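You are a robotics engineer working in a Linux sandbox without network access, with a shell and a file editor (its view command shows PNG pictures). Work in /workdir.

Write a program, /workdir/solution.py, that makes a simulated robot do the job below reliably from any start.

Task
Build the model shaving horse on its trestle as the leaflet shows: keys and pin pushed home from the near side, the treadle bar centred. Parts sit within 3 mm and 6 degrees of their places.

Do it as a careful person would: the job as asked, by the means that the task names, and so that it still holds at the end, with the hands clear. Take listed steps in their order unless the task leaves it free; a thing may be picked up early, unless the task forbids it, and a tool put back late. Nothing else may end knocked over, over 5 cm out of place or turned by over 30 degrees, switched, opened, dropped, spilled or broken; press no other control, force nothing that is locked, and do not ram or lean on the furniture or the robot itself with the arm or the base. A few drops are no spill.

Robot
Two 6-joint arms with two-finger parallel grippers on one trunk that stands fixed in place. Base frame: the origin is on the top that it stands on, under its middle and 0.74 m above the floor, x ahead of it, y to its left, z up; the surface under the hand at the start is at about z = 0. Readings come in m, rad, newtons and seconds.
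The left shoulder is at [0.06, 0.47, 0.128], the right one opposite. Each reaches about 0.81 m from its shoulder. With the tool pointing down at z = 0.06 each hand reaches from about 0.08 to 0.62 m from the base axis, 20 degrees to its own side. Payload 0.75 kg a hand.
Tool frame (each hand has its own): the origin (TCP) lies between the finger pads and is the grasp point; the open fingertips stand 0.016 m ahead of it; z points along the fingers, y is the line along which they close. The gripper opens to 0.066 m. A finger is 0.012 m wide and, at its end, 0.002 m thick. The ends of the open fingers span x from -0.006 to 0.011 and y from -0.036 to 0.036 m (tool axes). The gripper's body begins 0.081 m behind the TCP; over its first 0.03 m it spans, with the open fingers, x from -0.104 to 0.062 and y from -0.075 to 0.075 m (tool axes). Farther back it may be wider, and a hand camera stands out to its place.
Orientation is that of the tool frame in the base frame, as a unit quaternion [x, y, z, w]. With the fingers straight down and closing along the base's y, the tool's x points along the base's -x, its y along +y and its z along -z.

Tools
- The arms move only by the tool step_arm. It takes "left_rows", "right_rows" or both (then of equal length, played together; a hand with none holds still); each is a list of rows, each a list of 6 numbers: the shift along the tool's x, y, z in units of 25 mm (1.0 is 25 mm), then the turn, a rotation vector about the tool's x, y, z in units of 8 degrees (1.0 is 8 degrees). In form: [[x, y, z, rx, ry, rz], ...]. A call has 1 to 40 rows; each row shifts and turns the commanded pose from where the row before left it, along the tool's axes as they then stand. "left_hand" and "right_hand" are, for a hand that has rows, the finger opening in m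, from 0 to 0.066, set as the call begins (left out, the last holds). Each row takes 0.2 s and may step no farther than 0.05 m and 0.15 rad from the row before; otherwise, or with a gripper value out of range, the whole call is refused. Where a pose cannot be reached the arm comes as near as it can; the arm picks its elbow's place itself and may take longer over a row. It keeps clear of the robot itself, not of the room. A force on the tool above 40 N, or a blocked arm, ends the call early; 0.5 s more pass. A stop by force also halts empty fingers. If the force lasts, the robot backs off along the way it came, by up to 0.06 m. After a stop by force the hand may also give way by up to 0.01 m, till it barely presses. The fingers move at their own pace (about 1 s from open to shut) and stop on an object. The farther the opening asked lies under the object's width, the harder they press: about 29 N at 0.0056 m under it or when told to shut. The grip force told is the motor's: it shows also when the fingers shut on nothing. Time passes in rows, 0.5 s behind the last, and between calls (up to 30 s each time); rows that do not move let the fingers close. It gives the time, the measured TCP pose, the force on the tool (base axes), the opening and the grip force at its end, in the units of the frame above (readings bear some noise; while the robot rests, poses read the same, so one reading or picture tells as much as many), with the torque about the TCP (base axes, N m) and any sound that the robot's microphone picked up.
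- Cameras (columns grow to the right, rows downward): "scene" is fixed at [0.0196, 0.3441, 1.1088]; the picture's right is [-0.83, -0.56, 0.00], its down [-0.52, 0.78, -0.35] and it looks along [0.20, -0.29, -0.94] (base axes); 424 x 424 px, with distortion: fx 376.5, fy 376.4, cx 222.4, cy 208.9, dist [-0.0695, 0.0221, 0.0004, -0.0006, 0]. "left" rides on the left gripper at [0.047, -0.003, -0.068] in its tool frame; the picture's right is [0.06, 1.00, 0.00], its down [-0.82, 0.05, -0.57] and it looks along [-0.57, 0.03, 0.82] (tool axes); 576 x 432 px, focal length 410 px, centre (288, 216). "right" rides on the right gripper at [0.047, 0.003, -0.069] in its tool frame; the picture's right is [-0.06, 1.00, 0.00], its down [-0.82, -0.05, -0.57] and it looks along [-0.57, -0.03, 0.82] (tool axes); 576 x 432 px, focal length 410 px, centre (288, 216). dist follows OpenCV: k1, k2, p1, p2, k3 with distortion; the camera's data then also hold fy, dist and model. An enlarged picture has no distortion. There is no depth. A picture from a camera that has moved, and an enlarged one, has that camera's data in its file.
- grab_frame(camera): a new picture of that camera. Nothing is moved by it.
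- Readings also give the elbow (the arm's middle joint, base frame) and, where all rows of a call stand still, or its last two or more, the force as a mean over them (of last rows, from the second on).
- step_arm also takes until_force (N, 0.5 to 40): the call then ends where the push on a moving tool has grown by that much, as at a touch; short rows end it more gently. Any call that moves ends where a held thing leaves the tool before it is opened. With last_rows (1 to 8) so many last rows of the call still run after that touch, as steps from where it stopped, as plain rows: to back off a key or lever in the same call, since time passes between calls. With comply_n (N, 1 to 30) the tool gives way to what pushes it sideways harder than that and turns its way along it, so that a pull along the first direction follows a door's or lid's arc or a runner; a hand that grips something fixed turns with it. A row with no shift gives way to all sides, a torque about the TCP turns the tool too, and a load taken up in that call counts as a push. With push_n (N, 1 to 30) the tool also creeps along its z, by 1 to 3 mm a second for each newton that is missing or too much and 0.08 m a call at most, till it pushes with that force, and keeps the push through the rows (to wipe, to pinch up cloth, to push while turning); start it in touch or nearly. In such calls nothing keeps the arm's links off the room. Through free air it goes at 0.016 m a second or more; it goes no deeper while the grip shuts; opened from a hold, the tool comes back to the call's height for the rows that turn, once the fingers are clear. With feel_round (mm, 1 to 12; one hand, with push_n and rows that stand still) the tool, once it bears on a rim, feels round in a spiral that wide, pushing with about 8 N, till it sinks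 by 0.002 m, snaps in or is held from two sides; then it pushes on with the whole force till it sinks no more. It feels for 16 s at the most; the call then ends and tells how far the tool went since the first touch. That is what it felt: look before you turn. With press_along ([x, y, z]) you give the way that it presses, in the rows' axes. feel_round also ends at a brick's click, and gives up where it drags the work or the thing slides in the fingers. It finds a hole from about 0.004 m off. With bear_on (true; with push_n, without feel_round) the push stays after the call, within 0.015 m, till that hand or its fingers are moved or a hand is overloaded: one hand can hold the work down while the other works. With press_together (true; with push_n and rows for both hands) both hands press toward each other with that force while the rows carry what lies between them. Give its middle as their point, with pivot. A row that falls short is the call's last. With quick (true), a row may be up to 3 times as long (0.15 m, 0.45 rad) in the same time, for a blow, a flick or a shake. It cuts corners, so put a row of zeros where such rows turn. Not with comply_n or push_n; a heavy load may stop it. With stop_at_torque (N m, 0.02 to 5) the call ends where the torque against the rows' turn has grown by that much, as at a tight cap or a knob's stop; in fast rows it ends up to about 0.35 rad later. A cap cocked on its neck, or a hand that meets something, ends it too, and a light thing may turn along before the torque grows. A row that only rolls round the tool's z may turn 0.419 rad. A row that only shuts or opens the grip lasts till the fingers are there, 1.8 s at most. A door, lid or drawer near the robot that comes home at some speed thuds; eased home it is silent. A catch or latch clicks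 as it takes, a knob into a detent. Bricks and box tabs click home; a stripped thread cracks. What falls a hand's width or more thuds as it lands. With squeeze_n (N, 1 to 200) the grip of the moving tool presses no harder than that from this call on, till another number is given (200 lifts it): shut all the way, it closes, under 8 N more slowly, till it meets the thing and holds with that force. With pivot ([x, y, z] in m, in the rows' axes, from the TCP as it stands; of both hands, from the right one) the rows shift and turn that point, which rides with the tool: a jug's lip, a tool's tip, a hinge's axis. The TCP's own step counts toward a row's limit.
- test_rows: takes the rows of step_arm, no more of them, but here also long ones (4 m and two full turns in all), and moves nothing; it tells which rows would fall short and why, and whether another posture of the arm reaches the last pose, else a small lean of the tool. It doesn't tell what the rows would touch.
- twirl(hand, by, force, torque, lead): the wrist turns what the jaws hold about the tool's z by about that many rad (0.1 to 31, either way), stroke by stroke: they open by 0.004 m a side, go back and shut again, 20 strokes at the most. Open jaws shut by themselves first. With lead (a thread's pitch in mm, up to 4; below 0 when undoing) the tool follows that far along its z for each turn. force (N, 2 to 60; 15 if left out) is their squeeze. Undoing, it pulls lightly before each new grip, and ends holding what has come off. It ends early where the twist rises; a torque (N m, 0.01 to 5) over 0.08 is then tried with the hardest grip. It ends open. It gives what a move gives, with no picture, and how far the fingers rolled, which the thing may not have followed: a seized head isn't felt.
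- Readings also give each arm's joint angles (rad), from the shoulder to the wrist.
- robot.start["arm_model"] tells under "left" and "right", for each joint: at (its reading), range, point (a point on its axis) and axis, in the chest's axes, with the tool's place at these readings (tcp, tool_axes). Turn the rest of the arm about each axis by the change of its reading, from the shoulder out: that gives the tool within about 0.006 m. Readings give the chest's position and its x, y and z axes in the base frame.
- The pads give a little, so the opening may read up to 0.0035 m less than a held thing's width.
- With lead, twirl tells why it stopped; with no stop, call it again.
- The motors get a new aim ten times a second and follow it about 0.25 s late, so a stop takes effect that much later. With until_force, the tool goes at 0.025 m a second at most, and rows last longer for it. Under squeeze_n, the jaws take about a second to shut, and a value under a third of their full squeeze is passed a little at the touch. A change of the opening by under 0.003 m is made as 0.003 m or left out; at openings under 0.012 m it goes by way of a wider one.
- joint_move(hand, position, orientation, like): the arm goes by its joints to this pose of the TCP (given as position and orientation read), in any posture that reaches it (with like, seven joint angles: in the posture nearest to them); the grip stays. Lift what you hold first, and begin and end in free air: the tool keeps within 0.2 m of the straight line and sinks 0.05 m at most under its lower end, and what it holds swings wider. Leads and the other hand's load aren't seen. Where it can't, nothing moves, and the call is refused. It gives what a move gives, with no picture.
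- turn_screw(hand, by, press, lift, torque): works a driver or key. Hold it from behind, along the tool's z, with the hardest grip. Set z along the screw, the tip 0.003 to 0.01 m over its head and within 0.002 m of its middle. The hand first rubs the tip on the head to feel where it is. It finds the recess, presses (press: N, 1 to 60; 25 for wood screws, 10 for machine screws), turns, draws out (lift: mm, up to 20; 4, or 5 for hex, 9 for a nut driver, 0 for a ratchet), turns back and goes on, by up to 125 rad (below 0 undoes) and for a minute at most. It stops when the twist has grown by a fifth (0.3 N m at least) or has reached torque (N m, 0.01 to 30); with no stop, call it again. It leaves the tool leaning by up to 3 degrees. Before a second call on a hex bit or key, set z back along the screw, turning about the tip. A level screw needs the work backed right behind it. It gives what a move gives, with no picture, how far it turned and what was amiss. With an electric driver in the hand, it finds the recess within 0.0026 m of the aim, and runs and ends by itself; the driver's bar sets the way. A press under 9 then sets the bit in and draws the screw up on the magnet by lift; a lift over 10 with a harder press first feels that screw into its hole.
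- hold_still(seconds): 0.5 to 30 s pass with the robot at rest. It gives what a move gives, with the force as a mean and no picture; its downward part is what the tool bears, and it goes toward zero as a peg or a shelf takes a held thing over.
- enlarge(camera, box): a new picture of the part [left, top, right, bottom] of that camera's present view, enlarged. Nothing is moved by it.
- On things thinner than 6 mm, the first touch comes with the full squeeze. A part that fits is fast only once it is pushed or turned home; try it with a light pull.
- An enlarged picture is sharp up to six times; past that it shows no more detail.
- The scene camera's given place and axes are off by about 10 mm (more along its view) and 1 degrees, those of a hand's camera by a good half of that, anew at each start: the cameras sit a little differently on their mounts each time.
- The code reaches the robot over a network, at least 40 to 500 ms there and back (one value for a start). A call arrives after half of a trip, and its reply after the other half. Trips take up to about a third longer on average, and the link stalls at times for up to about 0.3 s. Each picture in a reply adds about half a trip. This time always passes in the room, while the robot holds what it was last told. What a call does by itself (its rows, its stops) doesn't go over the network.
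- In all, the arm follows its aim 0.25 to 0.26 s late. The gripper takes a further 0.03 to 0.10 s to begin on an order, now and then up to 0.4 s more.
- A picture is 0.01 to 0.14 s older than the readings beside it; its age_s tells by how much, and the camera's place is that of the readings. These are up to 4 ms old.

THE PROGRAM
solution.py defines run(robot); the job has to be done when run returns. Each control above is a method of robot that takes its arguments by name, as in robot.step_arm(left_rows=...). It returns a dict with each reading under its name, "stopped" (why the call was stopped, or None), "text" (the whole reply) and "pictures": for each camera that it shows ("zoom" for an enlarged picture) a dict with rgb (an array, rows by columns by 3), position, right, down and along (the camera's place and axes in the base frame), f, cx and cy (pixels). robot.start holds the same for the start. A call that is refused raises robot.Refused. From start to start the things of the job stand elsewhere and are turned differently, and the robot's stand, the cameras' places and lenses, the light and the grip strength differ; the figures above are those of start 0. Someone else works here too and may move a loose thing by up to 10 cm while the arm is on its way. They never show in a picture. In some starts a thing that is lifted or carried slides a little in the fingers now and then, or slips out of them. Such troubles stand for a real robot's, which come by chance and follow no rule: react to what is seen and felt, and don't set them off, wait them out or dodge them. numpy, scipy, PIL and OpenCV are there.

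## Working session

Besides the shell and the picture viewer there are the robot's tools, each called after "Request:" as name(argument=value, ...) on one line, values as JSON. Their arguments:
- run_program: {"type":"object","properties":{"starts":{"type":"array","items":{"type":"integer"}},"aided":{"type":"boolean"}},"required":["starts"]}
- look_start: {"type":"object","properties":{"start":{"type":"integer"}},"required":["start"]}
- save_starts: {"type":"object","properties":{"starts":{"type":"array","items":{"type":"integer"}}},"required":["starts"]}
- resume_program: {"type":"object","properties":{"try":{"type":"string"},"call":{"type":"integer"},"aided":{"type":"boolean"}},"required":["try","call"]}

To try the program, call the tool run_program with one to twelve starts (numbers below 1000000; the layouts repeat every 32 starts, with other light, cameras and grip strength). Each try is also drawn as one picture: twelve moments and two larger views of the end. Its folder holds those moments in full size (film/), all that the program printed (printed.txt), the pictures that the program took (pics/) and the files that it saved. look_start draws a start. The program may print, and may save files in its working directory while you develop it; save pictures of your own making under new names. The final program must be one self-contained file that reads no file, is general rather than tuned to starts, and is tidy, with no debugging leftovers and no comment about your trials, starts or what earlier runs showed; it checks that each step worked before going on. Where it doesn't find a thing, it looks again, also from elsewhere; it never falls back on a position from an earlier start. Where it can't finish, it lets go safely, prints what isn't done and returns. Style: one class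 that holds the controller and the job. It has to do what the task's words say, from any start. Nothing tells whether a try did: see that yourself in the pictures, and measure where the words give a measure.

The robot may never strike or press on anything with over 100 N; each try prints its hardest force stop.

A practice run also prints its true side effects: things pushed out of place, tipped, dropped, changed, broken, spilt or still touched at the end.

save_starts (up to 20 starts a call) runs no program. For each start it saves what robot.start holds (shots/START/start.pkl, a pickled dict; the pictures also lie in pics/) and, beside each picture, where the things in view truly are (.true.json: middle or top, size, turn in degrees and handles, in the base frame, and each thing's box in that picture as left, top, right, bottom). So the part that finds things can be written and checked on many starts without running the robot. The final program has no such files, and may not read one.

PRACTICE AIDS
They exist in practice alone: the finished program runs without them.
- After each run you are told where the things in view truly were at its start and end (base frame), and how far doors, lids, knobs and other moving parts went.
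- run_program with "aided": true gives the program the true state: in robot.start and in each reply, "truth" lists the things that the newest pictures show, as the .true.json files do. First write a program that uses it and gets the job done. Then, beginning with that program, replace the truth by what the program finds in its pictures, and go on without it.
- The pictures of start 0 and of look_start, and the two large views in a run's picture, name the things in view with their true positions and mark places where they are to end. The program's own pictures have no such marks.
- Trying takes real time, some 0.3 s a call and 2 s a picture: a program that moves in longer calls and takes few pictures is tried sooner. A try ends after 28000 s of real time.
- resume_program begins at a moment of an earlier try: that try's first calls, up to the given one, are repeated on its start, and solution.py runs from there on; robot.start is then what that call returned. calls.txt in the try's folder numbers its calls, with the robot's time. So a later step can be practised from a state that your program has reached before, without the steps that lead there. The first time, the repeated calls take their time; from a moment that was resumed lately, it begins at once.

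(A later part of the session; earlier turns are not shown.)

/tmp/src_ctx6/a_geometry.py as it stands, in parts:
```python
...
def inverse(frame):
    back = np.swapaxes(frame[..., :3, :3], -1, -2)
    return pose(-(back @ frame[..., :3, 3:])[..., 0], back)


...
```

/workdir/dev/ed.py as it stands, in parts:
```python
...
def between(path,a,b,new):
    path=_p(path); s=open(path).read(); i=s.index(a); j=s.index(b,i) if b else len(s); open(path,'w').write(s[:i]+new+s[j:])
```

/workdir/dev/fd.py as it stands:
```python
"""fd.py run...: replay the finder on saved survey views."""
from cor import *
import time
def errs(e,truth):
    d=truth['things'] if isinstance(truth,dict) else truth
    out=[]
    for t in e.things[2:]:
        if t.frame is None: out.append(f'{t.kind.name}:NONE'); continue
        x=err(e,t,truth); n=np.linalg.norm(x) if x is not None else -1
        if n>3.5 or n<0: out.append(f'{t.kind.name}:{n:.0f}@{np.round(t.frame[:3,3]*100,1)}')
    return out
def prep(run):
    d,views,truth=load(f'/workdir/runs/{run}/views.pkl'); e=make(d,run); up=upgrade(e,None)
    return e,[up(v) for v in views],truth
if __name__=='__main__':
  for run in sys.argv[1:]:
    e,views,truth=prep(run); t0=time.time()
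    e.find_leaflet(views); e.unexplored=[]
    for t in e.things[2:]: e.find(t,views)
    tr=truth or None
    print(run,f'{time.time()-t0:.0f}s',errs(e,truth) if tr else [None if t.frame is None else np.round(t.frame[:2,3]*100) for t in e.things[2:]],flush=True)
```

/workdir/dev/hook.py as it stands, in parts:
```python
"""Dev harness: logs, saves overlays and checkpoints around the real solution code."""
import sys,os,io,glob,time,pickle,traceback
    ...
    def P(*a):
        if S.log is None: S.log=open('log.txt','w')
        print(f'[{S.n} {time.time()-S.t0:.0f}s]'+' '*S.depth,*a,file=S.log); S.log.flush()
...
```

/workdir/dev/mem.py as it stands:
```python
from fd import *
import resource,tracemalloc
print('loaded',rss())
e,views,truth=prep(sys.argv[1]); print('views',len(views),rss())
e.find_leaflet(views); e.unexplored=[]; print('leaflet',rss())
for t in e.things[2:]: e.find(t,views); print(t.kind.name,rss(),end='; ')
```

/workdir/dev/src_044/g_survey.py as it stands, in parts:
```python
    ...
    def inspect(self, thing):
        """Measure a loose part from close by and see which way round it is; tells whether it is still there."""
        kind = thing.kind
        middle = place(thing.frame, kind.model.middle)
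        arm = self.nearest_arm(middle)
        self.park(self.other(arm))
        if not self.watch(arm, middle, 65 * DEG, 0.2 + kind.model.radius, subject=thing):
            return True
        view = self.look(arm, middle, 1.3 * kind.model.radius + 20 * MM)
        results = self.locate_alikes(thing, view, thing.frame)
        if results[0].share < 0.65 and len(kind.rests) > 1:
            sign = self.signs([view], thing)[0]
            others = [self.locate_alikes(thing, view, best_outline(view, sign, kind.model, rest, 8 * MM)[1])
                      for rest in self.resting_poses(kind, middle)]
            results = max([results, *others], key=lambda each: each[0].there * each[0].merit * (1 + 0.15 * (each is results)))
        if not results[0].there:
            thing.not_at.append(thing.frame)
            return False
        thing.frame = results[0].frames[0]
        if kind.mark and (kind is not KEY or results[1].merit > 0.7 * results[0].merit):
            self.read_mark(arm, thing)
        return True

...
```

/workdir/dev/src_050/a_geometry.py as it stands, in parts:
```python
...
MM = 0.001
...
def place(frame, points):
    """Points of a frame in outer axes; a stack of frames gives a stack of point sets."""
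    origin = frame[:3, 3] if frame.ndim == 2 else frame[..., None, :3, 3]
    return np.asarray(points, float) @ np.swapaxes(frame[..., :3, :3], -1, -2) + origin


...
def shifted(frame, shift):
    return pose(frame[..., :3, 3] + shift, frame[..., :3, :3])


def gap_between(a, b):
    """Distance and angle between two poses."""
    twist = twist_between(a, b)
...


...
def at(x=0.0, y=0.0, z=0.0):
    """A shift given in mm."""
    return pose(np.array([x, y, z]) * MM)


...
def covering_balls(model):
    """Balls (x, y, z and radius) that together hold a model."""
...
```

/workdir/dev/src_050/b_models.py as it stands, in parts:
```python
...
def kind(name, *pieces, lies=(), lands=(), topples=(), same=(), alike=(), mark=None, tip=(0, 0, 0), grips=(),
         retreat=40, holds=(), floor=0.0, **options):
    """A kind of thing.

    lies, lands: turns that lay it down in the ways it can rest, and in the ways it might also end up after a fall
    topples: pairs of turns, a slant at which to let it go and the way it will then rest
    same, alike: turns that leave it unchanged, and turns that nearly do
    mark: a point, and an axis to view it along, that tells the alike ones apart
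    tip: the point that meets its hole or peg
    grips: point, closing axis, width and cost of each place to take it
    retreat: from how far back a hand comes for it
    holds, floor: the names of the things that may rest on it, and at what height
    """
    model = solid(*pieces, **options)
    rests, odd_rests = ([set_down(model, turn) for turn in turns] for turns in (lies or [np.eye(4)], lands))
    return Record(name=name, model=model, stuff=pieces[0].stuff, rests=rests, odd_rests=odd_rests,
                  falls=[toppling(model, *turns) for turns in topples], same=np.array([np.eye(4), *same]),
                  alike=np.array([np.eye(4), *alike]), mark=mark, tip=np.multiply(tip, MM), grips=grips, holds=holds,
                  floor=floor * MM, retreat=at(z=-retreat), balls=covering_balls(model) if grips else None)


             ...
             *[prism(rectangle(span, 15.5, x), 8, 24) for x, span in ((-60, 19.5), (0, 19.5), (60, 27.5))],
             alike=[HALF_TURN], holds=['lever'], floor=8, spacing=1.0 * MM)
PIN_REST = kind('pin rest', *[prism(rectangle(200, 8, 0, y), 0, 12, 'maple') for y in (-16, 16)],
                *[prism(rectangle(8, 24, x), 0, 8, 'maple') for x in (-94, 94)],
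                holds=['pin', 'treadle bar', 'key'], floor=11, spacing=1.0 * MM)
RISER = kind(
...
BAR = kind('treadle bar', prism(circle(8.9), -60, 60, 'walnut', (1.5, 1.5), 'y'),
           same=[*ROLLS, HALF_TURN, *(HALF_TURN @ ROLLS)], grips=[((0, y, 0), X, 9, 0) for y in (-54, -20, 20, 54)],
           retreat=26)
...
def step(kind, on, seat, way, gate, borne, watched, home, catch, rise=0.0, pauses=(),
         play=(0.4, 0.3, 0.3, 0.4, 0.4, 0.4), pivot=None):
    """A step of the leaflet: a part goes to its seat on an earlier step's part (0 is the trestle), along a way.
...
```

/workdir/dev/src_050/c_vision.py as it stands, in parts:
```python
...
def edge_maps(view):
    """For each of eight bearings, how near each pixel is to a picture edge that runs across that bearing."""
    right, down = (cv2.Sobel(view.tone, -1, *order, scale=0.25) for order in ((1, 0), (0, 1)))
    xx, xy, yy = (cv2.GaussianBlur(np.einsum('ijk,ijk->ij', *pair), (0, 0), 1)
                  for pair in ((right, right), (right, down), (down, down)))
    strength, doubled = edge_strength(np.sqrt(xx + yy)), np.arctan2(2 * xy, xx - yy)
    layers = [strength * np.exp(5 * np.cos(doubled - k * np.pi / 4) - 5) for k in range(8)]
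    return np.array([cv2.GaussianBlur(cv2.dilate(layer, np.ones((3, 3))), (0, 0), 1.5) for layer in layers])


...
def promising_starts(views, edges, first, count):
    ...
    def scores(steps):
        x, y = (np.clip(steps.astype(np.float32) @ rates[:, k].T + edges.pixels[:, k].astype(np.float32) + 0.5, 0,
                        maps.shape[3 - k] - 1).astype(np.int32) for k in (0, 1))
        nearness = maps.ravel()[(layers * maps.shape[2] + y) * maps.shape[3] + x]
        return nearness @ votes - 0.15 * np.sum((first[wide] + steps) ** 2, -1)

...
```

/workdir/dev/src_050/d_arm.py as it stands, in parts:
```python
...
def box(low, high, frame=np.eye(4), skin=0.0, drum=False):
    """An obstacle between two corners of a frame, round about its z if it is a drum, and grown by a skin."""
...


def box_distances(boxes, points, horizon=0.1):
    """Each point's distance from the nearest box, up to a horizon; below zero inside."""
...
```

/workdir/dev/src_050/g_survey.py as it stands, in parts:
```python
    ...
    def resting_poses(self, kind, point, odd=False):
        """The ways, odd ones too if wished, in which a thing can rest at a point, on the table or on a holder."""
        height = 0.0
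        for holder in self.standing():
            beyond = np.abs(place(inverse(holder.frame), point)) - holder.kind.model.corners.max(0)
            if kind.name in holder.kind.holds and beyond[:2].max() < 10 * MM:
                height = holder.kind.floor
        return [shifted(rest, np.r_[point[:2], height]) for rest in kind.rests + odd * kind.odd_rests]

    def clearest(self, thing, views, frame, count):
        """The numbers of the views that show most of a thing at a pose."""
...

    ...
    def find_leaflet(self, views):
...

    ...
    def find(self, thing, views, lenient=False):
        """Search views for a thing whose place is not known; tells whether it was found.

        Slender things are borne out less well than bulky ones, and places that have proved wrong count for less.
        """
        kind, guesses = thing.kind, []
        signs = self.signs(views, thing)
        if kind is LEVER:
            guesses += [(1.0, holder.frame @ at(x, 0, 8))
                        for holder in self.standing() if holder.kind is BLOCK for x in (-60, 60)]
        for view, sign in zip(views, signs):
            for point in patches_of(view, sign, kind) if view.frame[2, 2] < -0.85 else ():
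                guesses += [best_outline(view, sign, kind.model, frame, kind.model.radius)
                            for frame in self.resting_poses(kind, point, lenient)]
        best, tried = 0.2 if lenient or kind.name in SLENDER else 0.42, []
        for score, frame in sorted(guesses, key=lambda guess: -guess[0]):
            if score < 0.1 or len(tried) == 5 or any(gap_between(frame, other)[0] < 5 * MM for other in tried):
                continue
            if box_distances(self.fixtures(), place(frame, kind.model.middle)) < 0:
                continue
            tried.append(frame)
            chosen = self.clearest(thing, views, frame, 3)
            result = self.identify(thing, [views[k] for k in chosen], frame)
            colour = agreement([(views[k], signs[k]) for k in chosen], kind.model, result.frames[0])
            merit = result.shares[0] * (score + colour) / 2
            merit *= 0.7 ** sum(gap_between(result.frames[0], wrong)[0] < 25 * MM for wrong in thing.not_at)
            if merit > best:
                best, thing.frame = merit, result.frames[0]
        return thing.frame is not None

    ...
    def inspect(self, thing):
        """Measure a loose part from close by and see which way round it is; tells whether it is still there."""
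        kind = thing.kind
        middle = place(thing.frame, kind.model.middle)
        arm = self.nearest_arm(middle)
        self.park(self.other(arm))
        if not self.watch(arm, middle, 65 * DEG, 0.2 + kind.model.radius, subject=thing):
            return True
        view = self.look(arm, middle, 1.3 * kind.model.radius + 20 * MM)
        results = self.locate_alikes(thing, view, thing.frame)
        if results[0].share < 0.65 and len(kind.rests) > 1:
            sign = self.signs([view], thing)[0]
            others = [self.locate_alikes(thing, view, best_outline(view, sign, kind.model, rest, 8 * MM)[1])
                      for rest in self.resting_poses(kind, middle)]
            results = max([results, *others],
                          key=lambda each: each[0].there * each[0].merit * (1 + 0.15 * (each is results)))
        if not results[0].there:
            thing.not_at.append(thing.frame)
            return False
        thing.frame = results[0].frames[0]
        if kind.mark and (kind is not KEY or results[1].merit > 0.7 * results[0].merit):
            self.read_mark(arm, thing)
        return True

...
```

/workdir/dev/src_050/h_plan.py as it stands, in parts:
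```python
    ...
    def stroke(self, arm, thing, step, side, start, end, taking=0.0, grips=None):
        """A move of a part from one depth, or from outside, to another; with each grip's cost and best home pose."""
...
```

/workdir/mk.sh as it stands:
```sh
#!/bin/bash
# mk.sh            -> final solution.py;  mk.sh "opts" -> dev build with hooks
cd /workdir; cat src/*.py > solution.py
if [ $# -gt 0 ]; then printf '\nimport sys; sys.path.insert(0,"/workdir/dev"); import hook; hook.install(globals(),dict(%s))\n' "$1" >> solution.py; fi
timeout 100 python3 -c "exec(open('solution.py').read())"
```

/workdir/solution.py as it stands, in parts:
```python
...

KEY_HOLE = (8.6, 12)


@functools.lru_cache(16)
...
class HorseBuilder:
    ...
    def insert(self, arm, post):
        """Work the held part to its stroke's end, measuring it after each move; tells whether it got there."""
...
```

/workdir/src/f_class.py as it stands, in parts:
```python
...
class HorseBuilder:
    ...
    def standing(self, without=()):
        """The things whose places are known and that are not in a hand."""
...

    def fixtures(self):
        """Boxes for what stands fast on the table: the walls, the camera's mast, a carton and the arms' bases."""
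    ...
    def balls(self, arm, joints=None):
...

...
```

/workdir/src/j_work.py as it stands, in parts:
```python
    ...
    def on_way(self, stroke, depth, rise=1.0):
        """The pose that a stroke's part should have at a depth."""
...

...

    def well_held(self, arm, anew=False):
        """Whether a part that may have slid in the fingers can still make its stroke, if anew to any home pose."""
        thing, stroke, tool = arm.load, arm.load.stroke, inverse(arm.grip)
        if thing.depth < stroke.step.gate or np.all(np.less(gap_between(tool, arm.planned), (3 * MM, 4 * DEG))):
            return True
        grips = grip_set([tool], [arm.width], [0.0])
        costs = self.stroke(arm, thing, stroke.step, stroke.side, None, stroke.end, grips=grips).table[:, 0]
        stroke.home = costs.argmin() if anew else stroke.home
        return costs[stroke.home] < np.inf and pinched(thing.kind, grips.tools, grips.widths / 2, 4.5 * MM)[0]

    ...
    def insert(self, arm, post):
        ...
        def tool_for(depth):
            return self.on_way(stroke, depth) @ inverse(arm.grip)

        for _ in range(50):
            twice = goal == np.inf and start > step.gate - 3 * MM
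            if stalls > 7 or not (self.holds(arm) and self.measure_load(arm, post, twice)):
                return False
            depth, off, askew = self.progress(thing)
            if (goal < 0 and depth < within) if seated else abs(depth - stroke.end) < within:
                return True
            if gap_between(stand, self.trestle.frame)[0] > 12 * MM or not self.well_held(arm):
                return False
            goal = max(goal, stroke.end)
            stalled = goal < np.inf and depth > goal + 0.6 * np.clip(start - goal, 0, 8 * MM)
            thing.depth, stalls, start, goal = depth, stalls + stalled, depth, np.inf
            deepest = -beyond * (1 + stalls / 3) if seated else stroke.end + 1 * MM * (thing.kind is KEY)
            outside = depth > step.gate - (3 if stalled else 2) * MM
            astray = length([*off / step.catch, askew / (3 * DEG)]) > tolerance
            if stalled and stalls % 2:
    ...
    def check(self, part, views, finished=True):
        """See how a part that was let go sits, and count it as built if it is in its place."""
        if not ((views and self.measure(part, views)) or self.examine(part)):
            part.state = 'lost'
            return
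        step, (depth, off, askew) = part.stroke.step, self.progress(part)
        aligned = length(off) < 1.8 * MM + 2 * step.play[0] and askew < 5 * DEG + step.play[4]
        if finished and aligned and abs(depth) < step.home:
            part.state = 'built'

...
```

```bash
cd /workdir && cat dev/ed.py; python3 - <<'E'
def sub(p,old,new):
    s=open(p).read(); assert s.count(old)==1,(p,old,s.count(old)); open(p,'w').write(s.replace(old,new))
p='src/c_vision.py'
sub(p,'''"""For each of eight bearings, how near each pixel is to a picture edge that runs across that bearing."""''',
 '''"""For each of eight bearings, how near each pixel is to a picture edge that runs across it, from 0 to 255."""''')
sub(p,"layers = [strength * np.exp(","layers = [255 * strength * np.exp(")
sub(p,"return np.array([cv2.GaussianBlur(cv2.dilate(layer,","return np.uint8([cv2.GaussianBlur(cv2.dilate(layer,")
sub(p,"return nearness @ votes - 0.15","return nearness @ (votes / 255) - 0.15")
p='src/g_survey.py'
sub(p,'''        height = 0.0
        for holder in self.standing():
            beyond = np.abs(place(inverse(holder.frame), point)) - holder.kind.model.corners.max(0)
            if kind.name in holder.kind.holds and beyond[:2].max() < 10 * MM:
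                height = holder.kind.floor
        return [shifted(rest, np.r_[point[:2], height]) for rest in kind.rests + odd * kind.odd_rests]
''','''        heights = [0.0]
        for holder in self.standing():
            beyond = np.abs(place(inverse(holder.frame), point)) - holder.kind.model.corners.max(0)
            if kind.name in holder.kind.holds and beyond[:2].max() < 10 * MM:
                heights = holder.kind.floors
        return [shifted(rest, np.r_[point[:2], height])
                for height in heights for rest in kind.rests + odd * kind.odd_rests]

    def possible(self, kind, frame):
        """Whether a thing at a pose is neither inside a fixture nor run through by the pin rest's rails."""
        rails = [box(*ends, holder.frame) for holder in self.standing() if kind.name in PIN_REST.holds
                 and holder.kind is PIN_REST for ends in PIN_REST.model.bounds]
        return (box_distances(self.fixtures(), place(frame, kind.model.middle)) > 0
                and not (rails and box_distances(rails, place(frame, kind.balls[:, :3])).min() < -1 * MM))
''')
sub(p,'''            if box_distances(self.fixtures(), place(frame, kind.model.middle)) < 0:
''','''            if not self.possible(kind, frame):
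''')
p='src/b_models.py'
sub(p,"retreat=40, holds=(), floor=0.0, **options","retreat=40, holds=(), floors=(), **options")
sub(p,"holds, floor: the names of the things that may rest on it, and at what height","holds, floors: the names of the things that may rest on or in it, and at which heights")
sub(p,"floor=floor * MM, retreat=at(z=-retreat), balls=covering_balls(model) if grips else None)","floors=np.multiply(floors, MM), retreat=at(z=-retreat),\n                  balls=covering_balls(model) if grips else None)")
sub(p,"holds=['lever'], floor=8,","holds=['lever'], floors=[8],")
sub(p,"'key'], floor=11,","'key'], floors=[11, 0],")
p='src/j_work.py'
sub(p,'''    def well_held(self, arm, anew=False):''','''    def swing(self, thing):
        """How far a treadle bar that the lever bears is swung toward the seat, where friction can keep it."""
        lever = self.parts[thing.stroke.step.on].frame
        return lever[2, 0] * TREADLE_ARM if thing.kind is BAR and thing.depth < thing.stroke.step.borne else 0.0

    def well_held(self, arm, anew=False):''')
sub(p,'''            return self.on_way(stroke, depth) @ inverse(arm.grip)
''','''            return shifted(self.on_way(stroke, depth), -self.swing(thing) * stand[:3, 0]) @ inverse(arm.grip)
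''')
sub(p,'''            if (goal < 0 and depth < within) if seated else abs(depth - stroke.end) < within:
                return True
''','''            there = (goal < 0 and depth < within) if seated else abs(depth - stroke.end) < within
            if there and (stroke.end or self.swing(thing) < 0.8 * PLUMB):
                return True
''')
sub(p,'''        if finished and aligned and abs(depth) < step.home:''','''        if finished and aligned and abs(depth) < step.home and self.swing(part) < PLUMB:''')
E
grep -n "floor" src/*.py | grep -v "floors"; grep -nE "^(HOVER|STANDOFF|PINCH_GAP|LIFT|HEADROOM|WINDOW|TRACKED)" -B1 -A1 src/*.py; sed -n 1,30p src/a_geometry.py
```

```text
import os
def _p(path): return '/workdir/'+path if '/' in path or '.' in path else f'/workdir/src/{path}.py'
def sub(path,old,new):
    path=_p(path); s=open(path).read(); assert s.count(old)==1,(path,old[:50],s.count(old)); open(path,'w').write(s.replace(old,new))
def between(path,a,b,new):
    path=_p(path); s=open(path).read(); i=s.index(a); j=s.index(b,i) if b else len(s); open(path,'w').write(s[:i]+new+s[j:])
src/h_plan.py:153:        middle, floor = place(thing.frame, model.middle), place(thing.frame, model.corners)[:, 2].min()
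src/h_plan.py:165:        tools = pose(points + np.outer(tops(points, 2.5 * MM) + floor, Z) - toes, axes)
src/d_arm.py-20-GLANCES = np.array([*turned(X, [0, 16]), *turned(Y, [-21, 21])])
src/d_arm.py:21:WINDOW, HOVER, PINCH_GAP, TRACKED = 0.055, 0.0025, 0.0325, 0.25
src/d_arm.py:22:STANDOFF, HEADROOM, LIFT = 0.014, 0.008 * Z, 0.04 * Z
src/d_arm.py-23-
"""Build the model shaving horse on its trestle.

Every part is found by matching its solid model to the hand cameras' pictures.
A held part and the place it goes to are measured in the same picture, so the
arms' own errors drop out before each fit is made.
"""
import functools
import itertools
from types import SimpleNamespace as Record

import cv2
import numpy as np
from numpy.linalg import inv as inverse, norm as length
from scipy.linalg import block_diag
from scipy.optimize import least_squares
from scipy.spatial import ConvexHull
from scipy.spatial.distance import cdist
from scipy.spatial.transform import Rotation

MM = 0.001
DEG = np.pi / 180
X, Y, Z = np.eye(3)


# ---------------------------------------------------------------- poses

def pose(position=(0, 0, 0), rotation=np.eye(3)):
    """4 x 4 poses from positions and rotation matrices."""
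    result = np.zeros(np.broadcast_shapes(np.shape(position)[:-1], rotation.shape[:-2]) + (4, 4))
    result[..., :3, :3], result[..., :3, 3], result[..., 3, 3] = rotation, position, 1
```

```bash
cd /workdir && python3 - <<'E'
import sys; sys.path.insert(0,'dev')
from ed import *
sub('b_models',"KEY_HOLE = (8.6, 12)\n","KEY_HOLE = (8.6, 12)\nTREADLE_ARM, PLUMB = 103 * MM, 2.4 * MM\n")
E
awk 'length>120' src/*.py; sed -n 108,135p dev/hook.py | cut -c1-200; ./mk.sh; cp dev/solution_050.py solution.py; cat dev/st.py | head -20; grep -n "src" dev/core.py dev/st.py | head
```

```text
    def plan(s,r,p,t,*a):
        if not np.isfinite(r.cost): return brief(t)+' NONE'
        T=t.frame@r.grip.tools[0]
        return f'{brief(t)} {brief(r.arm)} cost {r.cost:.1f} at {r.grip.tools[0][:3,3]/MM} z {T[:3,2]} w {r.grip.widths[0]/MM:.0f} '+(f'side {r.stroke.side} end {r.stroke.end/MM:.0f}' if r.stroke else
    wrap('plan',plan); wrap('plan_onward',plan)
    fo=B.follow; S.moves=[]; num=os.getcwd().split('start')[-1]; num=int(num) if num.isdigit() else 0; S.rng=np.random.default_rng(num); S.drops=opts.get('ndrop',3)*(num in opts.get('drop',()))
    def follow(self,arm,postures,*a,**k):
        j0=arm.joints
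        if arm.load and sys._getframe(1).f_code.co_name=='travel' and S.drops and S.rng.random()<opts.get('pdrop',0.12):
            S.drops-=1; n=S.rng.integers(1,len(postures)+1); fo(self,arm,postures[:n],None,0)
            P('FORCED DROP',arm.load.kind.name,(self.tool(arm)@arm.grip)[:3,3]*100); fo(self,arm,[],0.066,3); fo(self,arm,[],0.0,8); return False
        r=fo(self,arm,postures,*a,**k)
        S.moves.append(dict(n=S.n,arm=arm.name,by=sys._getframe(1).f_code.co_name,j0=j0,j=arm.joints,aim=arm.aim,way=arm.way,cmd=arm.aim-self.lag(arm,arm.aim),slack=arm.slack,load=arm.load.kind.name i
        return r
    B.follow=follow
    kinds={k.name:k for k in G['KIT']}
    class Pk(pickle.Pickler):
        def persistent_id(s,o):
            if isinstance(o,G['Record']) and hasattr(o,'rests'): return o.name
    class Un(pickle.Unpickler):
        def persistent_load(s,n): return kinds[n]
    def dump(name):
        f=getattr(B,name)
        def g(self,*a):
            strip=lambda x: G['changed'](x,tone=None) if hasattr(x,'tone') else [strip(y) for y in x] if isinstance(x,list) else x
            os.makedirs('cor',exist_ok=True)
            Pk(open(f'cor/{S.n:04d}_{name}.pkl','wb')).dump(({k:v for k,v in vars(self).items() if k!='robot'},[strip(x) for x in a],S.truth))
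            return f(self,*a)
"""Offline helpers: load the current code and a saved state."""
import sys,glob,pickle,os
os.environ['OMP_NUM_THREADS']='1'
import numpy as np
G={}
exec(''.join(open(f).read() for f in sorted(glob.glob(os.environ.get('SRC','/workdir/src')+'/*.py'))),G)
globals().update({k:v for k,v in G.items() if not k.startswith('__')})
cv2.setNumThreads(1)
np.set_printoptions(precision=2,suppress=True,linewidth=180)
kinds={k.name:k for k in KIT}
class Un(pickle.Unpickler):
    def persistent_load(s,n): return kinds[n]
def load(p): return Un(open(p,'rb')).load()
def make(d,run):
    e=HorseBuilder.__new__(HorseBuilder); vars(e).update(d); e.robot=Record(start=startof(run))
    for a in e.arms: a.troubles=getattr(a,'troubles',[])
    for t in e.things: t.not_at=getattr(t,'not_at',[])
    for t,st in zip(e.parts[1:],LEAFLET_STEPS):
        if t is not None and getattr(t,'stroke',None): t.stroke.step=st
    return e
dev/core.py:2:_src=''.join(open(f).read() for f in sorted(glob.glob('/workdir/src/*.py')))
dev/core.py:3:exec(compile(_src,'solution_all','exec'))
dev/core.py:4:open('/tmp/solution_all','w').write(_src)
dev/st.py:6:exec(''.join(open(f).read() for f in sorted(glob.glob(os.environ.get('SRC','/workdir/src')+'/*.py'))),G)
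```

```bash
cd /workdir/dev && OMP_NUM_THREADS=1 timeout 300 python3 mem.py 051_start331 | tail -c 400; cat > cmpf.py <<'E'
from fd import *
import re
for run in sys.argv[1:]:
    e,views,truth=prep(run); e.find_leaflet(views); e.unexplored=[]
    for t in e.things[2:]: e.find(t,views)
    old=[(m[0],np.array(m[1].split(),float)) for m in re.findall(r'find True ([a-z ]+):\w+@\[([^\]]*)\]',open(f'/workdir/runs/{run}/log.txt').read().split('checkpoint')[0])]
    out=[]
    for t in e.things[2:]:
        if t.frame is None: out.append(t.kind.name+' NONE'); continue
        o=min((p for n,p in old if n==t.kind.name),key=lambda p:np.linalg.norm(p-t.frame[:3,3]*100),default=np.zeros(3))
        if np.linalg.norm(o-t.frame[:3,3]*100)>0.25: out.append(f'{t.kind.name} {o} -> {np.round(t.frame[:3,3]*100,1)}')
    print(run,out,flush=True)
E
(OMP_NUM_THREADS=1 timeout 500 python3 cmpf.py 051_start{344,338,351,346,350} 049_start{281,287} > /tmp/a.txt 2>&1 &  OMP_NUM_THREADS=1 timeout 500 python3 cmpf.py 051_start{324,348,323,334,341} 049_start{290,297} > /tmp/b.txt 2>&1; wait); echo; cat /tmp/a.txt /tmp/b.txt
```

```text
loaded (108, 108)
views 26 (201, 201)
leaflet (214, 343)
bridge (209, 348); slotted block (209, 348); pin rest (209, 348); lever (209, 348); seat (216, 348); head (209, 348); pad (209, 348); riser (216, 348); riser (216, 349); treadle bar (209, 349); pin (209, 349); key (209, 349); key (209, 349); key (209, 349); 
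051_start344 ['pin [ 20.5 -19.7   0.8] -> [ 20.4 -19.9   1.7]', 'key [ 23.1 -32.1   1.5] -> [ 23.3 -32.    0.5]']
051_start338 ['key NONE']
051_start351 []
051_start346 []
051_start350 ['riser NONE', 'riser NONE', 'pin [ 28.1 -27.3   1.8] -> [ 28.3 -27.1   0.8]']
049_start281 []
049_start287 ['key [ 20.1 -18.7   1.6] -> [ 20.3 -18.4   0.6]']
051_start324 []
051_start348 ['key [ 27.  -35.6   1.6] -> [ 27.3 -35.6   0.6]', 'key [ 27.  -39.9   1.6] -> [ 27.3 -40.    0.6]']
051_start323 ['key NONE']
051_start334 ['key NONE']
051_start341 ['key [ 33.5 -35.5   1.6] -> [ 33.8 -35.5   0.6]']
049_start290 []
049_start297 []
```

```bash
cd /workdir && python3 - <<'E'
import sys; sys.path.insert(0,'dev')
from ed import *
between('g_survey',"    def possible(self, kind, frame):","    def clearest(",'''    def possible(self, kind, frame):
        """Whether a thing at a pose is neither inside a fixture nor run through by the pin rest's rails."""
        rails = [box(*ends, holder.frame) for holder in self.standing() if holder.kind is PIN_REST
                 for ends in PIN_REST.model.bounds if kind.name in PIN_REST.holds]
        axis = np.outer(np.linspace(-1, 1, 60) * kind.model.corners[:, 1].max(), Y)
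        return (box_distances(self.fixtures(), place(frame, kind.model.middle)) > 0
                and box_distances(rails, place(frame, axis)).min() > -1.5 * MM)

''')
E
cd dev; (OMP_NUM_THREADS=1 timeout 500 python3 cmpf.py 051_start{344,338,350,341} 049_start287 > /tmp/a.txt 2>&1 &  OMP_NUM_THREADS=1 timeout 500 python3 cmpf.py 051_start{348,323,334,324} > /tmp/b.txt 2>&1; wait); echo; cat /tmp/a.txt /tmp/b.txt; cd ..; for s in 338 323 334 350; do sed '/checkpoint/q' runs/051_start$s/log.txt | grep -c "find False"; done
```

```text
051_start344 ['pin [ 20.5 -19.7   0.8] -> [ 20.4 -19.9   1.7]', 'key [ 23.1 -32.1   1.5] -> [ 23.3 -32.    0.5]']
051_start338 ['key NONE']
051_start350 ['riser NONE', 'riser NONE']
051_start341 []
049_start287 []
051_start348 []
051_start323 []
051_start334 ['pin [ 35.6 -26.5   0.9] -> [ 35.4 -26.4   1.7]']
051_start324 []
0
0
0
4
```

```bash
cd /workdir/dev && cat > t1.py <<'E'
from fd import *
for run in sys.argv[1:]:
    e,views,truth=prep(run); e.find_leaflet(views); e.unexplored=[]
    for t in e.things[2:-1]: e.find(t,views)
    rest=[t for t in e.things if t.kind is PIN_REST][0]
    po=e.possible; idf=e.identify
    def possible(kind,f):
        r=po(kind,f); print('guess',np.round(place(inverse(rest.frame),f[:3,3])*1000),np.round((inverse(rest.frame)@f)[:3,1],2),r); return True
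    def identify(t,v,f):
        r=idf(t,v,f); f=r.frames[0]; print('   fit',np.round(place(inverse(rest.frame),f[:3,3])*1000),np.round((inverse(rest.frame)@f)[:3,1],2),po(t.kind,f),round(r.share,2)); return r
    e.possible,e.identify=possible,identify
    e.find(e.things[-1],views); print(e.things[-1].frame[:3,3])
E
OMP_NUM_THREADS=1 timeout 300 python3 t1.py 051_start338 051_start344; ls ../runs/*/views.pkl | sed 's/.*runs.//; s/.views.pkl//' | awk -F'start' '{l=$2%32; if(l==18||l==29||l==24) printf "%s(%d) ", $0, l}'
```

```text
guess [78. 28.  2.] [ 0.24  0.97 -0.1 ] False
   fit [78. 28.  3.] [-0.3  -0.95 -0.05] False 0.73
guess [76. 34.  2.] [ 0.3   0.95 -0.1 ] False
   fit [77. 29.  3.] [-0.31 -0.95 -0.06] False 0.73
guess [81. 37.  1.] [ 0.24  0.97 -0.02] False
   fit [79. 34.  1.] [ 0.23  0.97 -0.02] False 0.64
[ 0.38 -0.36  0.01]
guess [-6.  1.  3.] [ 0.02  0.99 -0.13] False
   fit [-3.  2.  4.] [-0.    0.99 -0.13] False 0.83
guess [-2.  1. 14.] [-0.01  0.99 -0.13] True
   fit [-1.  1. 14.] [-0.    0.99 -0.13] True 0.88
guess [-2.  5.  3.] [ 0.02  0.99 -0.13] False
   fit [-2.  3.  4.] [-0.    0.99 -0.13] False 0.83
[ 0.23 -0.28  0.02]
037_start152(24) 037_start157(29) 038_start178(18) 051_start338(18) 051_start344(24) 
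```

```bash
cd /workdir && python3 - <<'E'
import sys; sys.path.insert(0,'dev')
from ed import *
between('g_survey',"    def possible(self, kind, frame):","    def clearest(",'''    def likelihood(self, kind, frame):
        """How likely a pose is: not at all inside a fixture, and less if the pin rest's rails run through the thing."""
        rails = [box(*ends, holder.frame) for holder in self.standing() if holder.kind is PIN_REST
                 for ends in PIN_REST.model.bounds if kind.name in PIN_REST.holds]
        axis = place(frame, np.outer(np.linspace(-1, 1, 60) * kind.model.corners[:, 1].max(), Y))
        clear = box_distances(self.fixtures(), place(frame, kind.model.middle)) > 0
        return clear * (1.0 if box_distances(rails, axis).min() > -1.5 * MM else 0.7)

''')
sub('g_survey','''        for score, frame in sorted(guesses, key=lambda guess: -guess[0]):
            if score < 0.1 or len(tried) == 5 or any(gap_between(frame, other)[0] < 5 * MM for other in tried):
                continue
            if not self.possible(kind, frame):
                continue
''','''        guesses = [(score * self.likelihood(kind, frame), score, frame) for score, frame in guesses]
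        for rank, score, frame in sorted(guesses, key=lambda guess: -guess[0]):
            if rank < 0.1 or len(tried) == 6 or any(gap_between(frame, other)[0] < 5 * MM for other in tried):
                continue
''')
sub('g_survey',"merit = result.shares[0] * (score + colour) / 2\n","merit = result.shares[0] * (score + colour) / 2 * self.likelihood(kind, result.frames[0])\n")
E
awk 'length>120' src/*.py; W=150 ./lg 051_start338 0 1300 'find key|inspect key|locate|plan key' | grep -A3 -E "inspect key:loose@\[3[78]" | head; cd dev; (OMP_NUM_THREADS=1 timeout 550 python3 cmpf.py 051_start{344,338,350,341,346} 049_start{287,293} > /tmp/a.txt 2>&1 &  OMP_NUM_THREADS=1 timeout 550 python3 cmpf.py 051_start{348,323,334,324,351} 049_start{319,335877} > /tmp/b.txt 2>&1; wait); echo; cat /tmp/a.txt /tmp/b.txt
```

```text
412 > inspect key:loose@[38.4 -36.4 0.6]
417 locate #55 sh 0.44 there m 19 d [0.3 0.3 0.][0.1 0. -2.2] arm [-0.3 -0.3 -1.2][-0.3 0. 0.2] 
417 locate #56 sh 0.49 there m 24 d [2. -0.2 0.][0. -0. 2.5] arm [-2. 0.2 -0.4][-0.1 0.6 -0.2] 
417 locate #57 sh 0.55 there m 31 d [-0.9 0.3 0.][-0.1 -0. 0.6] arm [0.9 -0.3 -0.2][0.1 -0.1 -0.1] 

051_start344 ['pin [ 20.5 -19.7   0.8] -> [ 20.4 -19.9   1.7]', 'key [ 23.1 -32.1   1.5] -> [ 23.3 -32.    0.5]']
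051_start338 []
051_start350 ['riser NONE', 'riser NONE']
051_start341 []
051_start346 []
049_start287 []
049_start293 []
051_start348 []
051_start323 []
051_start334 ['pin [ 35.6 -26.5   0.9] -> [ 35.4 -26.4   1.7]']
051_start324 []
051_start351 []
049_start319 []
049_start335877 ['treadle bar [ 28.8 -31.1   0.5] -> [ 28.4 -31.3   1.6]']
```

```bash
cd /workdir && W=150 ./lg 051_start338 412 450 | cut -c1-150 | head -32; ./pic 051_start338 3 417 420 428 >/dev/null
```

```text
412 === checkpoint 412 key
412 plan key:loose@[38.4 -36.4 0.6] R cost 5.9 at [0. -22. 13.] z [0.1 -0. -1.] w 8 relay 
412 plan key:loose@[35.7 -28.6 1.6] R cost 6.5 at [0. -25.4 12.6] z [0.2 0. -1.] w 8 relay 
412 > inspect key:loose@[38.4 -36.4 0.6]
417 locate #55 sh 0.44 there m 19 d [0.3 0.3 0.][0.1 0. -2.2] arm [-0.3 -0.3 -1.2][-0.3 0. 0.2] 
417 locate #56 sh 0.49 there m 24 d [2. -0.2 0.][0. -0. 2.5] arm [-2. 0.2 -0.4][-0.1 0.6 -0.2] 
417 locate #57 sh 0.55 there m 31 d [-0.9 0.3 0.][-0.1 -0. 0.6] arm [0.9 -0.3 -0.2][0.1 -0.1 -0.1] 
417 locate #58 sh 0.53 there m 26 d [-2.8 1.2 0.][-0.1 0.1 -5.1] arm [2.8 -1.2 -1.3][0. -1. 0.3] 
417 locate #59 sh 0.44 there m 20 d [-0.1 -0.1 0.][-0. -0. 3.8] arm [0.1 0.1 -0.7][0. 0.1 -0.4] 
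417 locate #60 sh 0.44 there False m 18 d [-0.2 0.3 -0.][0.8 1. -4.5] arm [0.2 -0.3 0.1][-0.2 -0.2 0.5] 
420 < inspect (14s)
420 plan key:loose@[38.5 -36.5 1.6] R cost 6.7 at [0. -25.4 12.6] z [0.2 -0. -1.] w 8 relay (7s)
420 > pick R key:loose@[38.5 -36.5 1.6]
424 locate #61 sh 0.71 there m 46 d [-0.6 0.4 -0.][-0.1 -0. 0.4] arm [0.6 -0.4 0.5][0.5 0. -0.1] 
426 approach R left [-0.1 0.7 -0.2][-0.1 -0. 0.3] 
427 glide R by [3.3 -0.3 -19.9] left [-0.1 -0.8 0.6][0.2 0. -0.1] 
428 locate #62 sh 0.60 there m 34 d [1.3 -0.5 -0.1][-0.1 0.1 -0.] arm [-0.1 0. 0.3][0. -0. 0.] 
430 approach R left [-1.2 -0.5 -0.1][-0.1 0.4 -0.2] 
432 approach R left [0. -0.9 0.3][0. -0.2 -0.3] 
435 squeeze gap 7.0 
436 glide R by [0. 0. 40.] left [0.8 1. -0.5][0.2 -0.1 -0.3] 
437 fit_grip sh 0.77 gain 0.43 gap 7.0 [-4.6 -0.1 -0.][0.1 1.8 0.2]#63 
437 < pick (15s)
437 > put_down R
443 approach R left [0.9 0.6 0.2][0.1 0.3 0.1] 
444 glide R by [0.9 0.6 -13.8] left [-0.4 -0.3 -3.5][-0.3 -0.2 -0.] 
444 > release R loose
448 glide R by [7.8 2.2 39.2] left [0.2 2.4 4.3][0.7 -0.1 0.] 
448 < release 
448 < put_down (15s)
449 === checkpoint 449 key
449 plan key:loose@[19.7 2.4 0.5] L cost 2.1 at [0. -25.4 12.6] z [-0.2 -0. -1.] w 8 side 1 end 0 
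```

View /tmp/m.png

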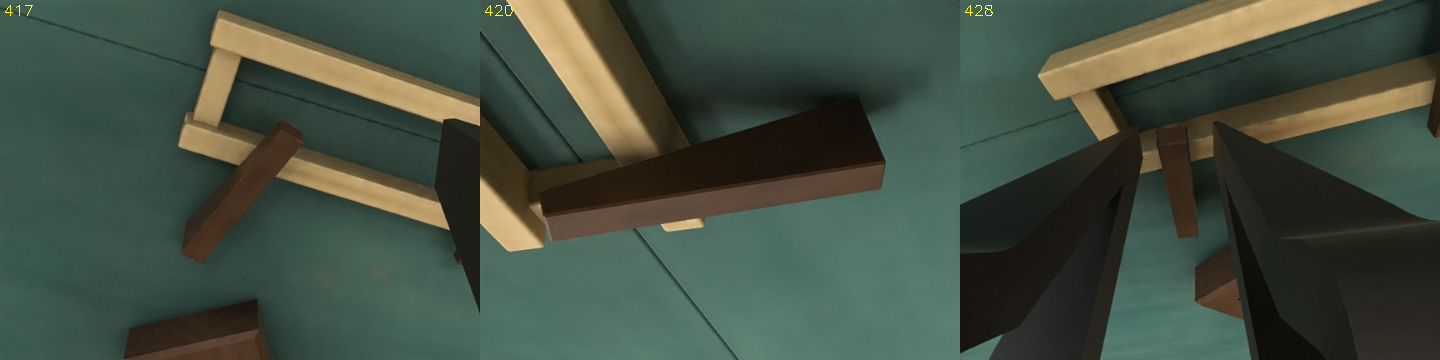

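```bash
cd /workdir && python3 - <<'E'
import sys; sys.path.insert(0,'dev')
from ed import *
sub('g_survey','''            results = max([results, *others],
                          key=lambda each: each[0].there * each[0].merit * (1 + 0.15 * (each is results)))
''','''            results = max([results, *others], key=lambda each: each[0].there * each[0].merit
                          * self.likelihood(kind, each[0].frames[0]) * (1 + 0.15 * (each is results)))
''')
sub('dev/hook.py',"    B.follow=follow\n","""    B.follow=follow
    sw=getattr(B,'swing',None)
    def swing(self,thing):
        r=sw(self,thing); who=sys._getframe(1).f_code.co_name
        if thing.kind.name!='treadle bar' or r==0: return r
        fake=(num in opts.get('swing_late',()) and not (self.parts[-1] and self.parts[-1].state=='built')) or (num in opts.get('swing_now',()) and who!='check' and not getattr(S,'swung',0))
        if who=='check' and thing.depth<3*MM: S.swung=1
        if who!='tool_for': P(f'SWING {who} {r/MM:.1f}',fake*'fake')
        return r-8*MM*fake
    if sw: B.swing=swing
""")
E
awk 'length>120' src/*.py; ./mk.sh "tmax=4500,fails=12,swing_late=(352,353,367),swing_now=(354,)"
```

```text
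(no output)
```

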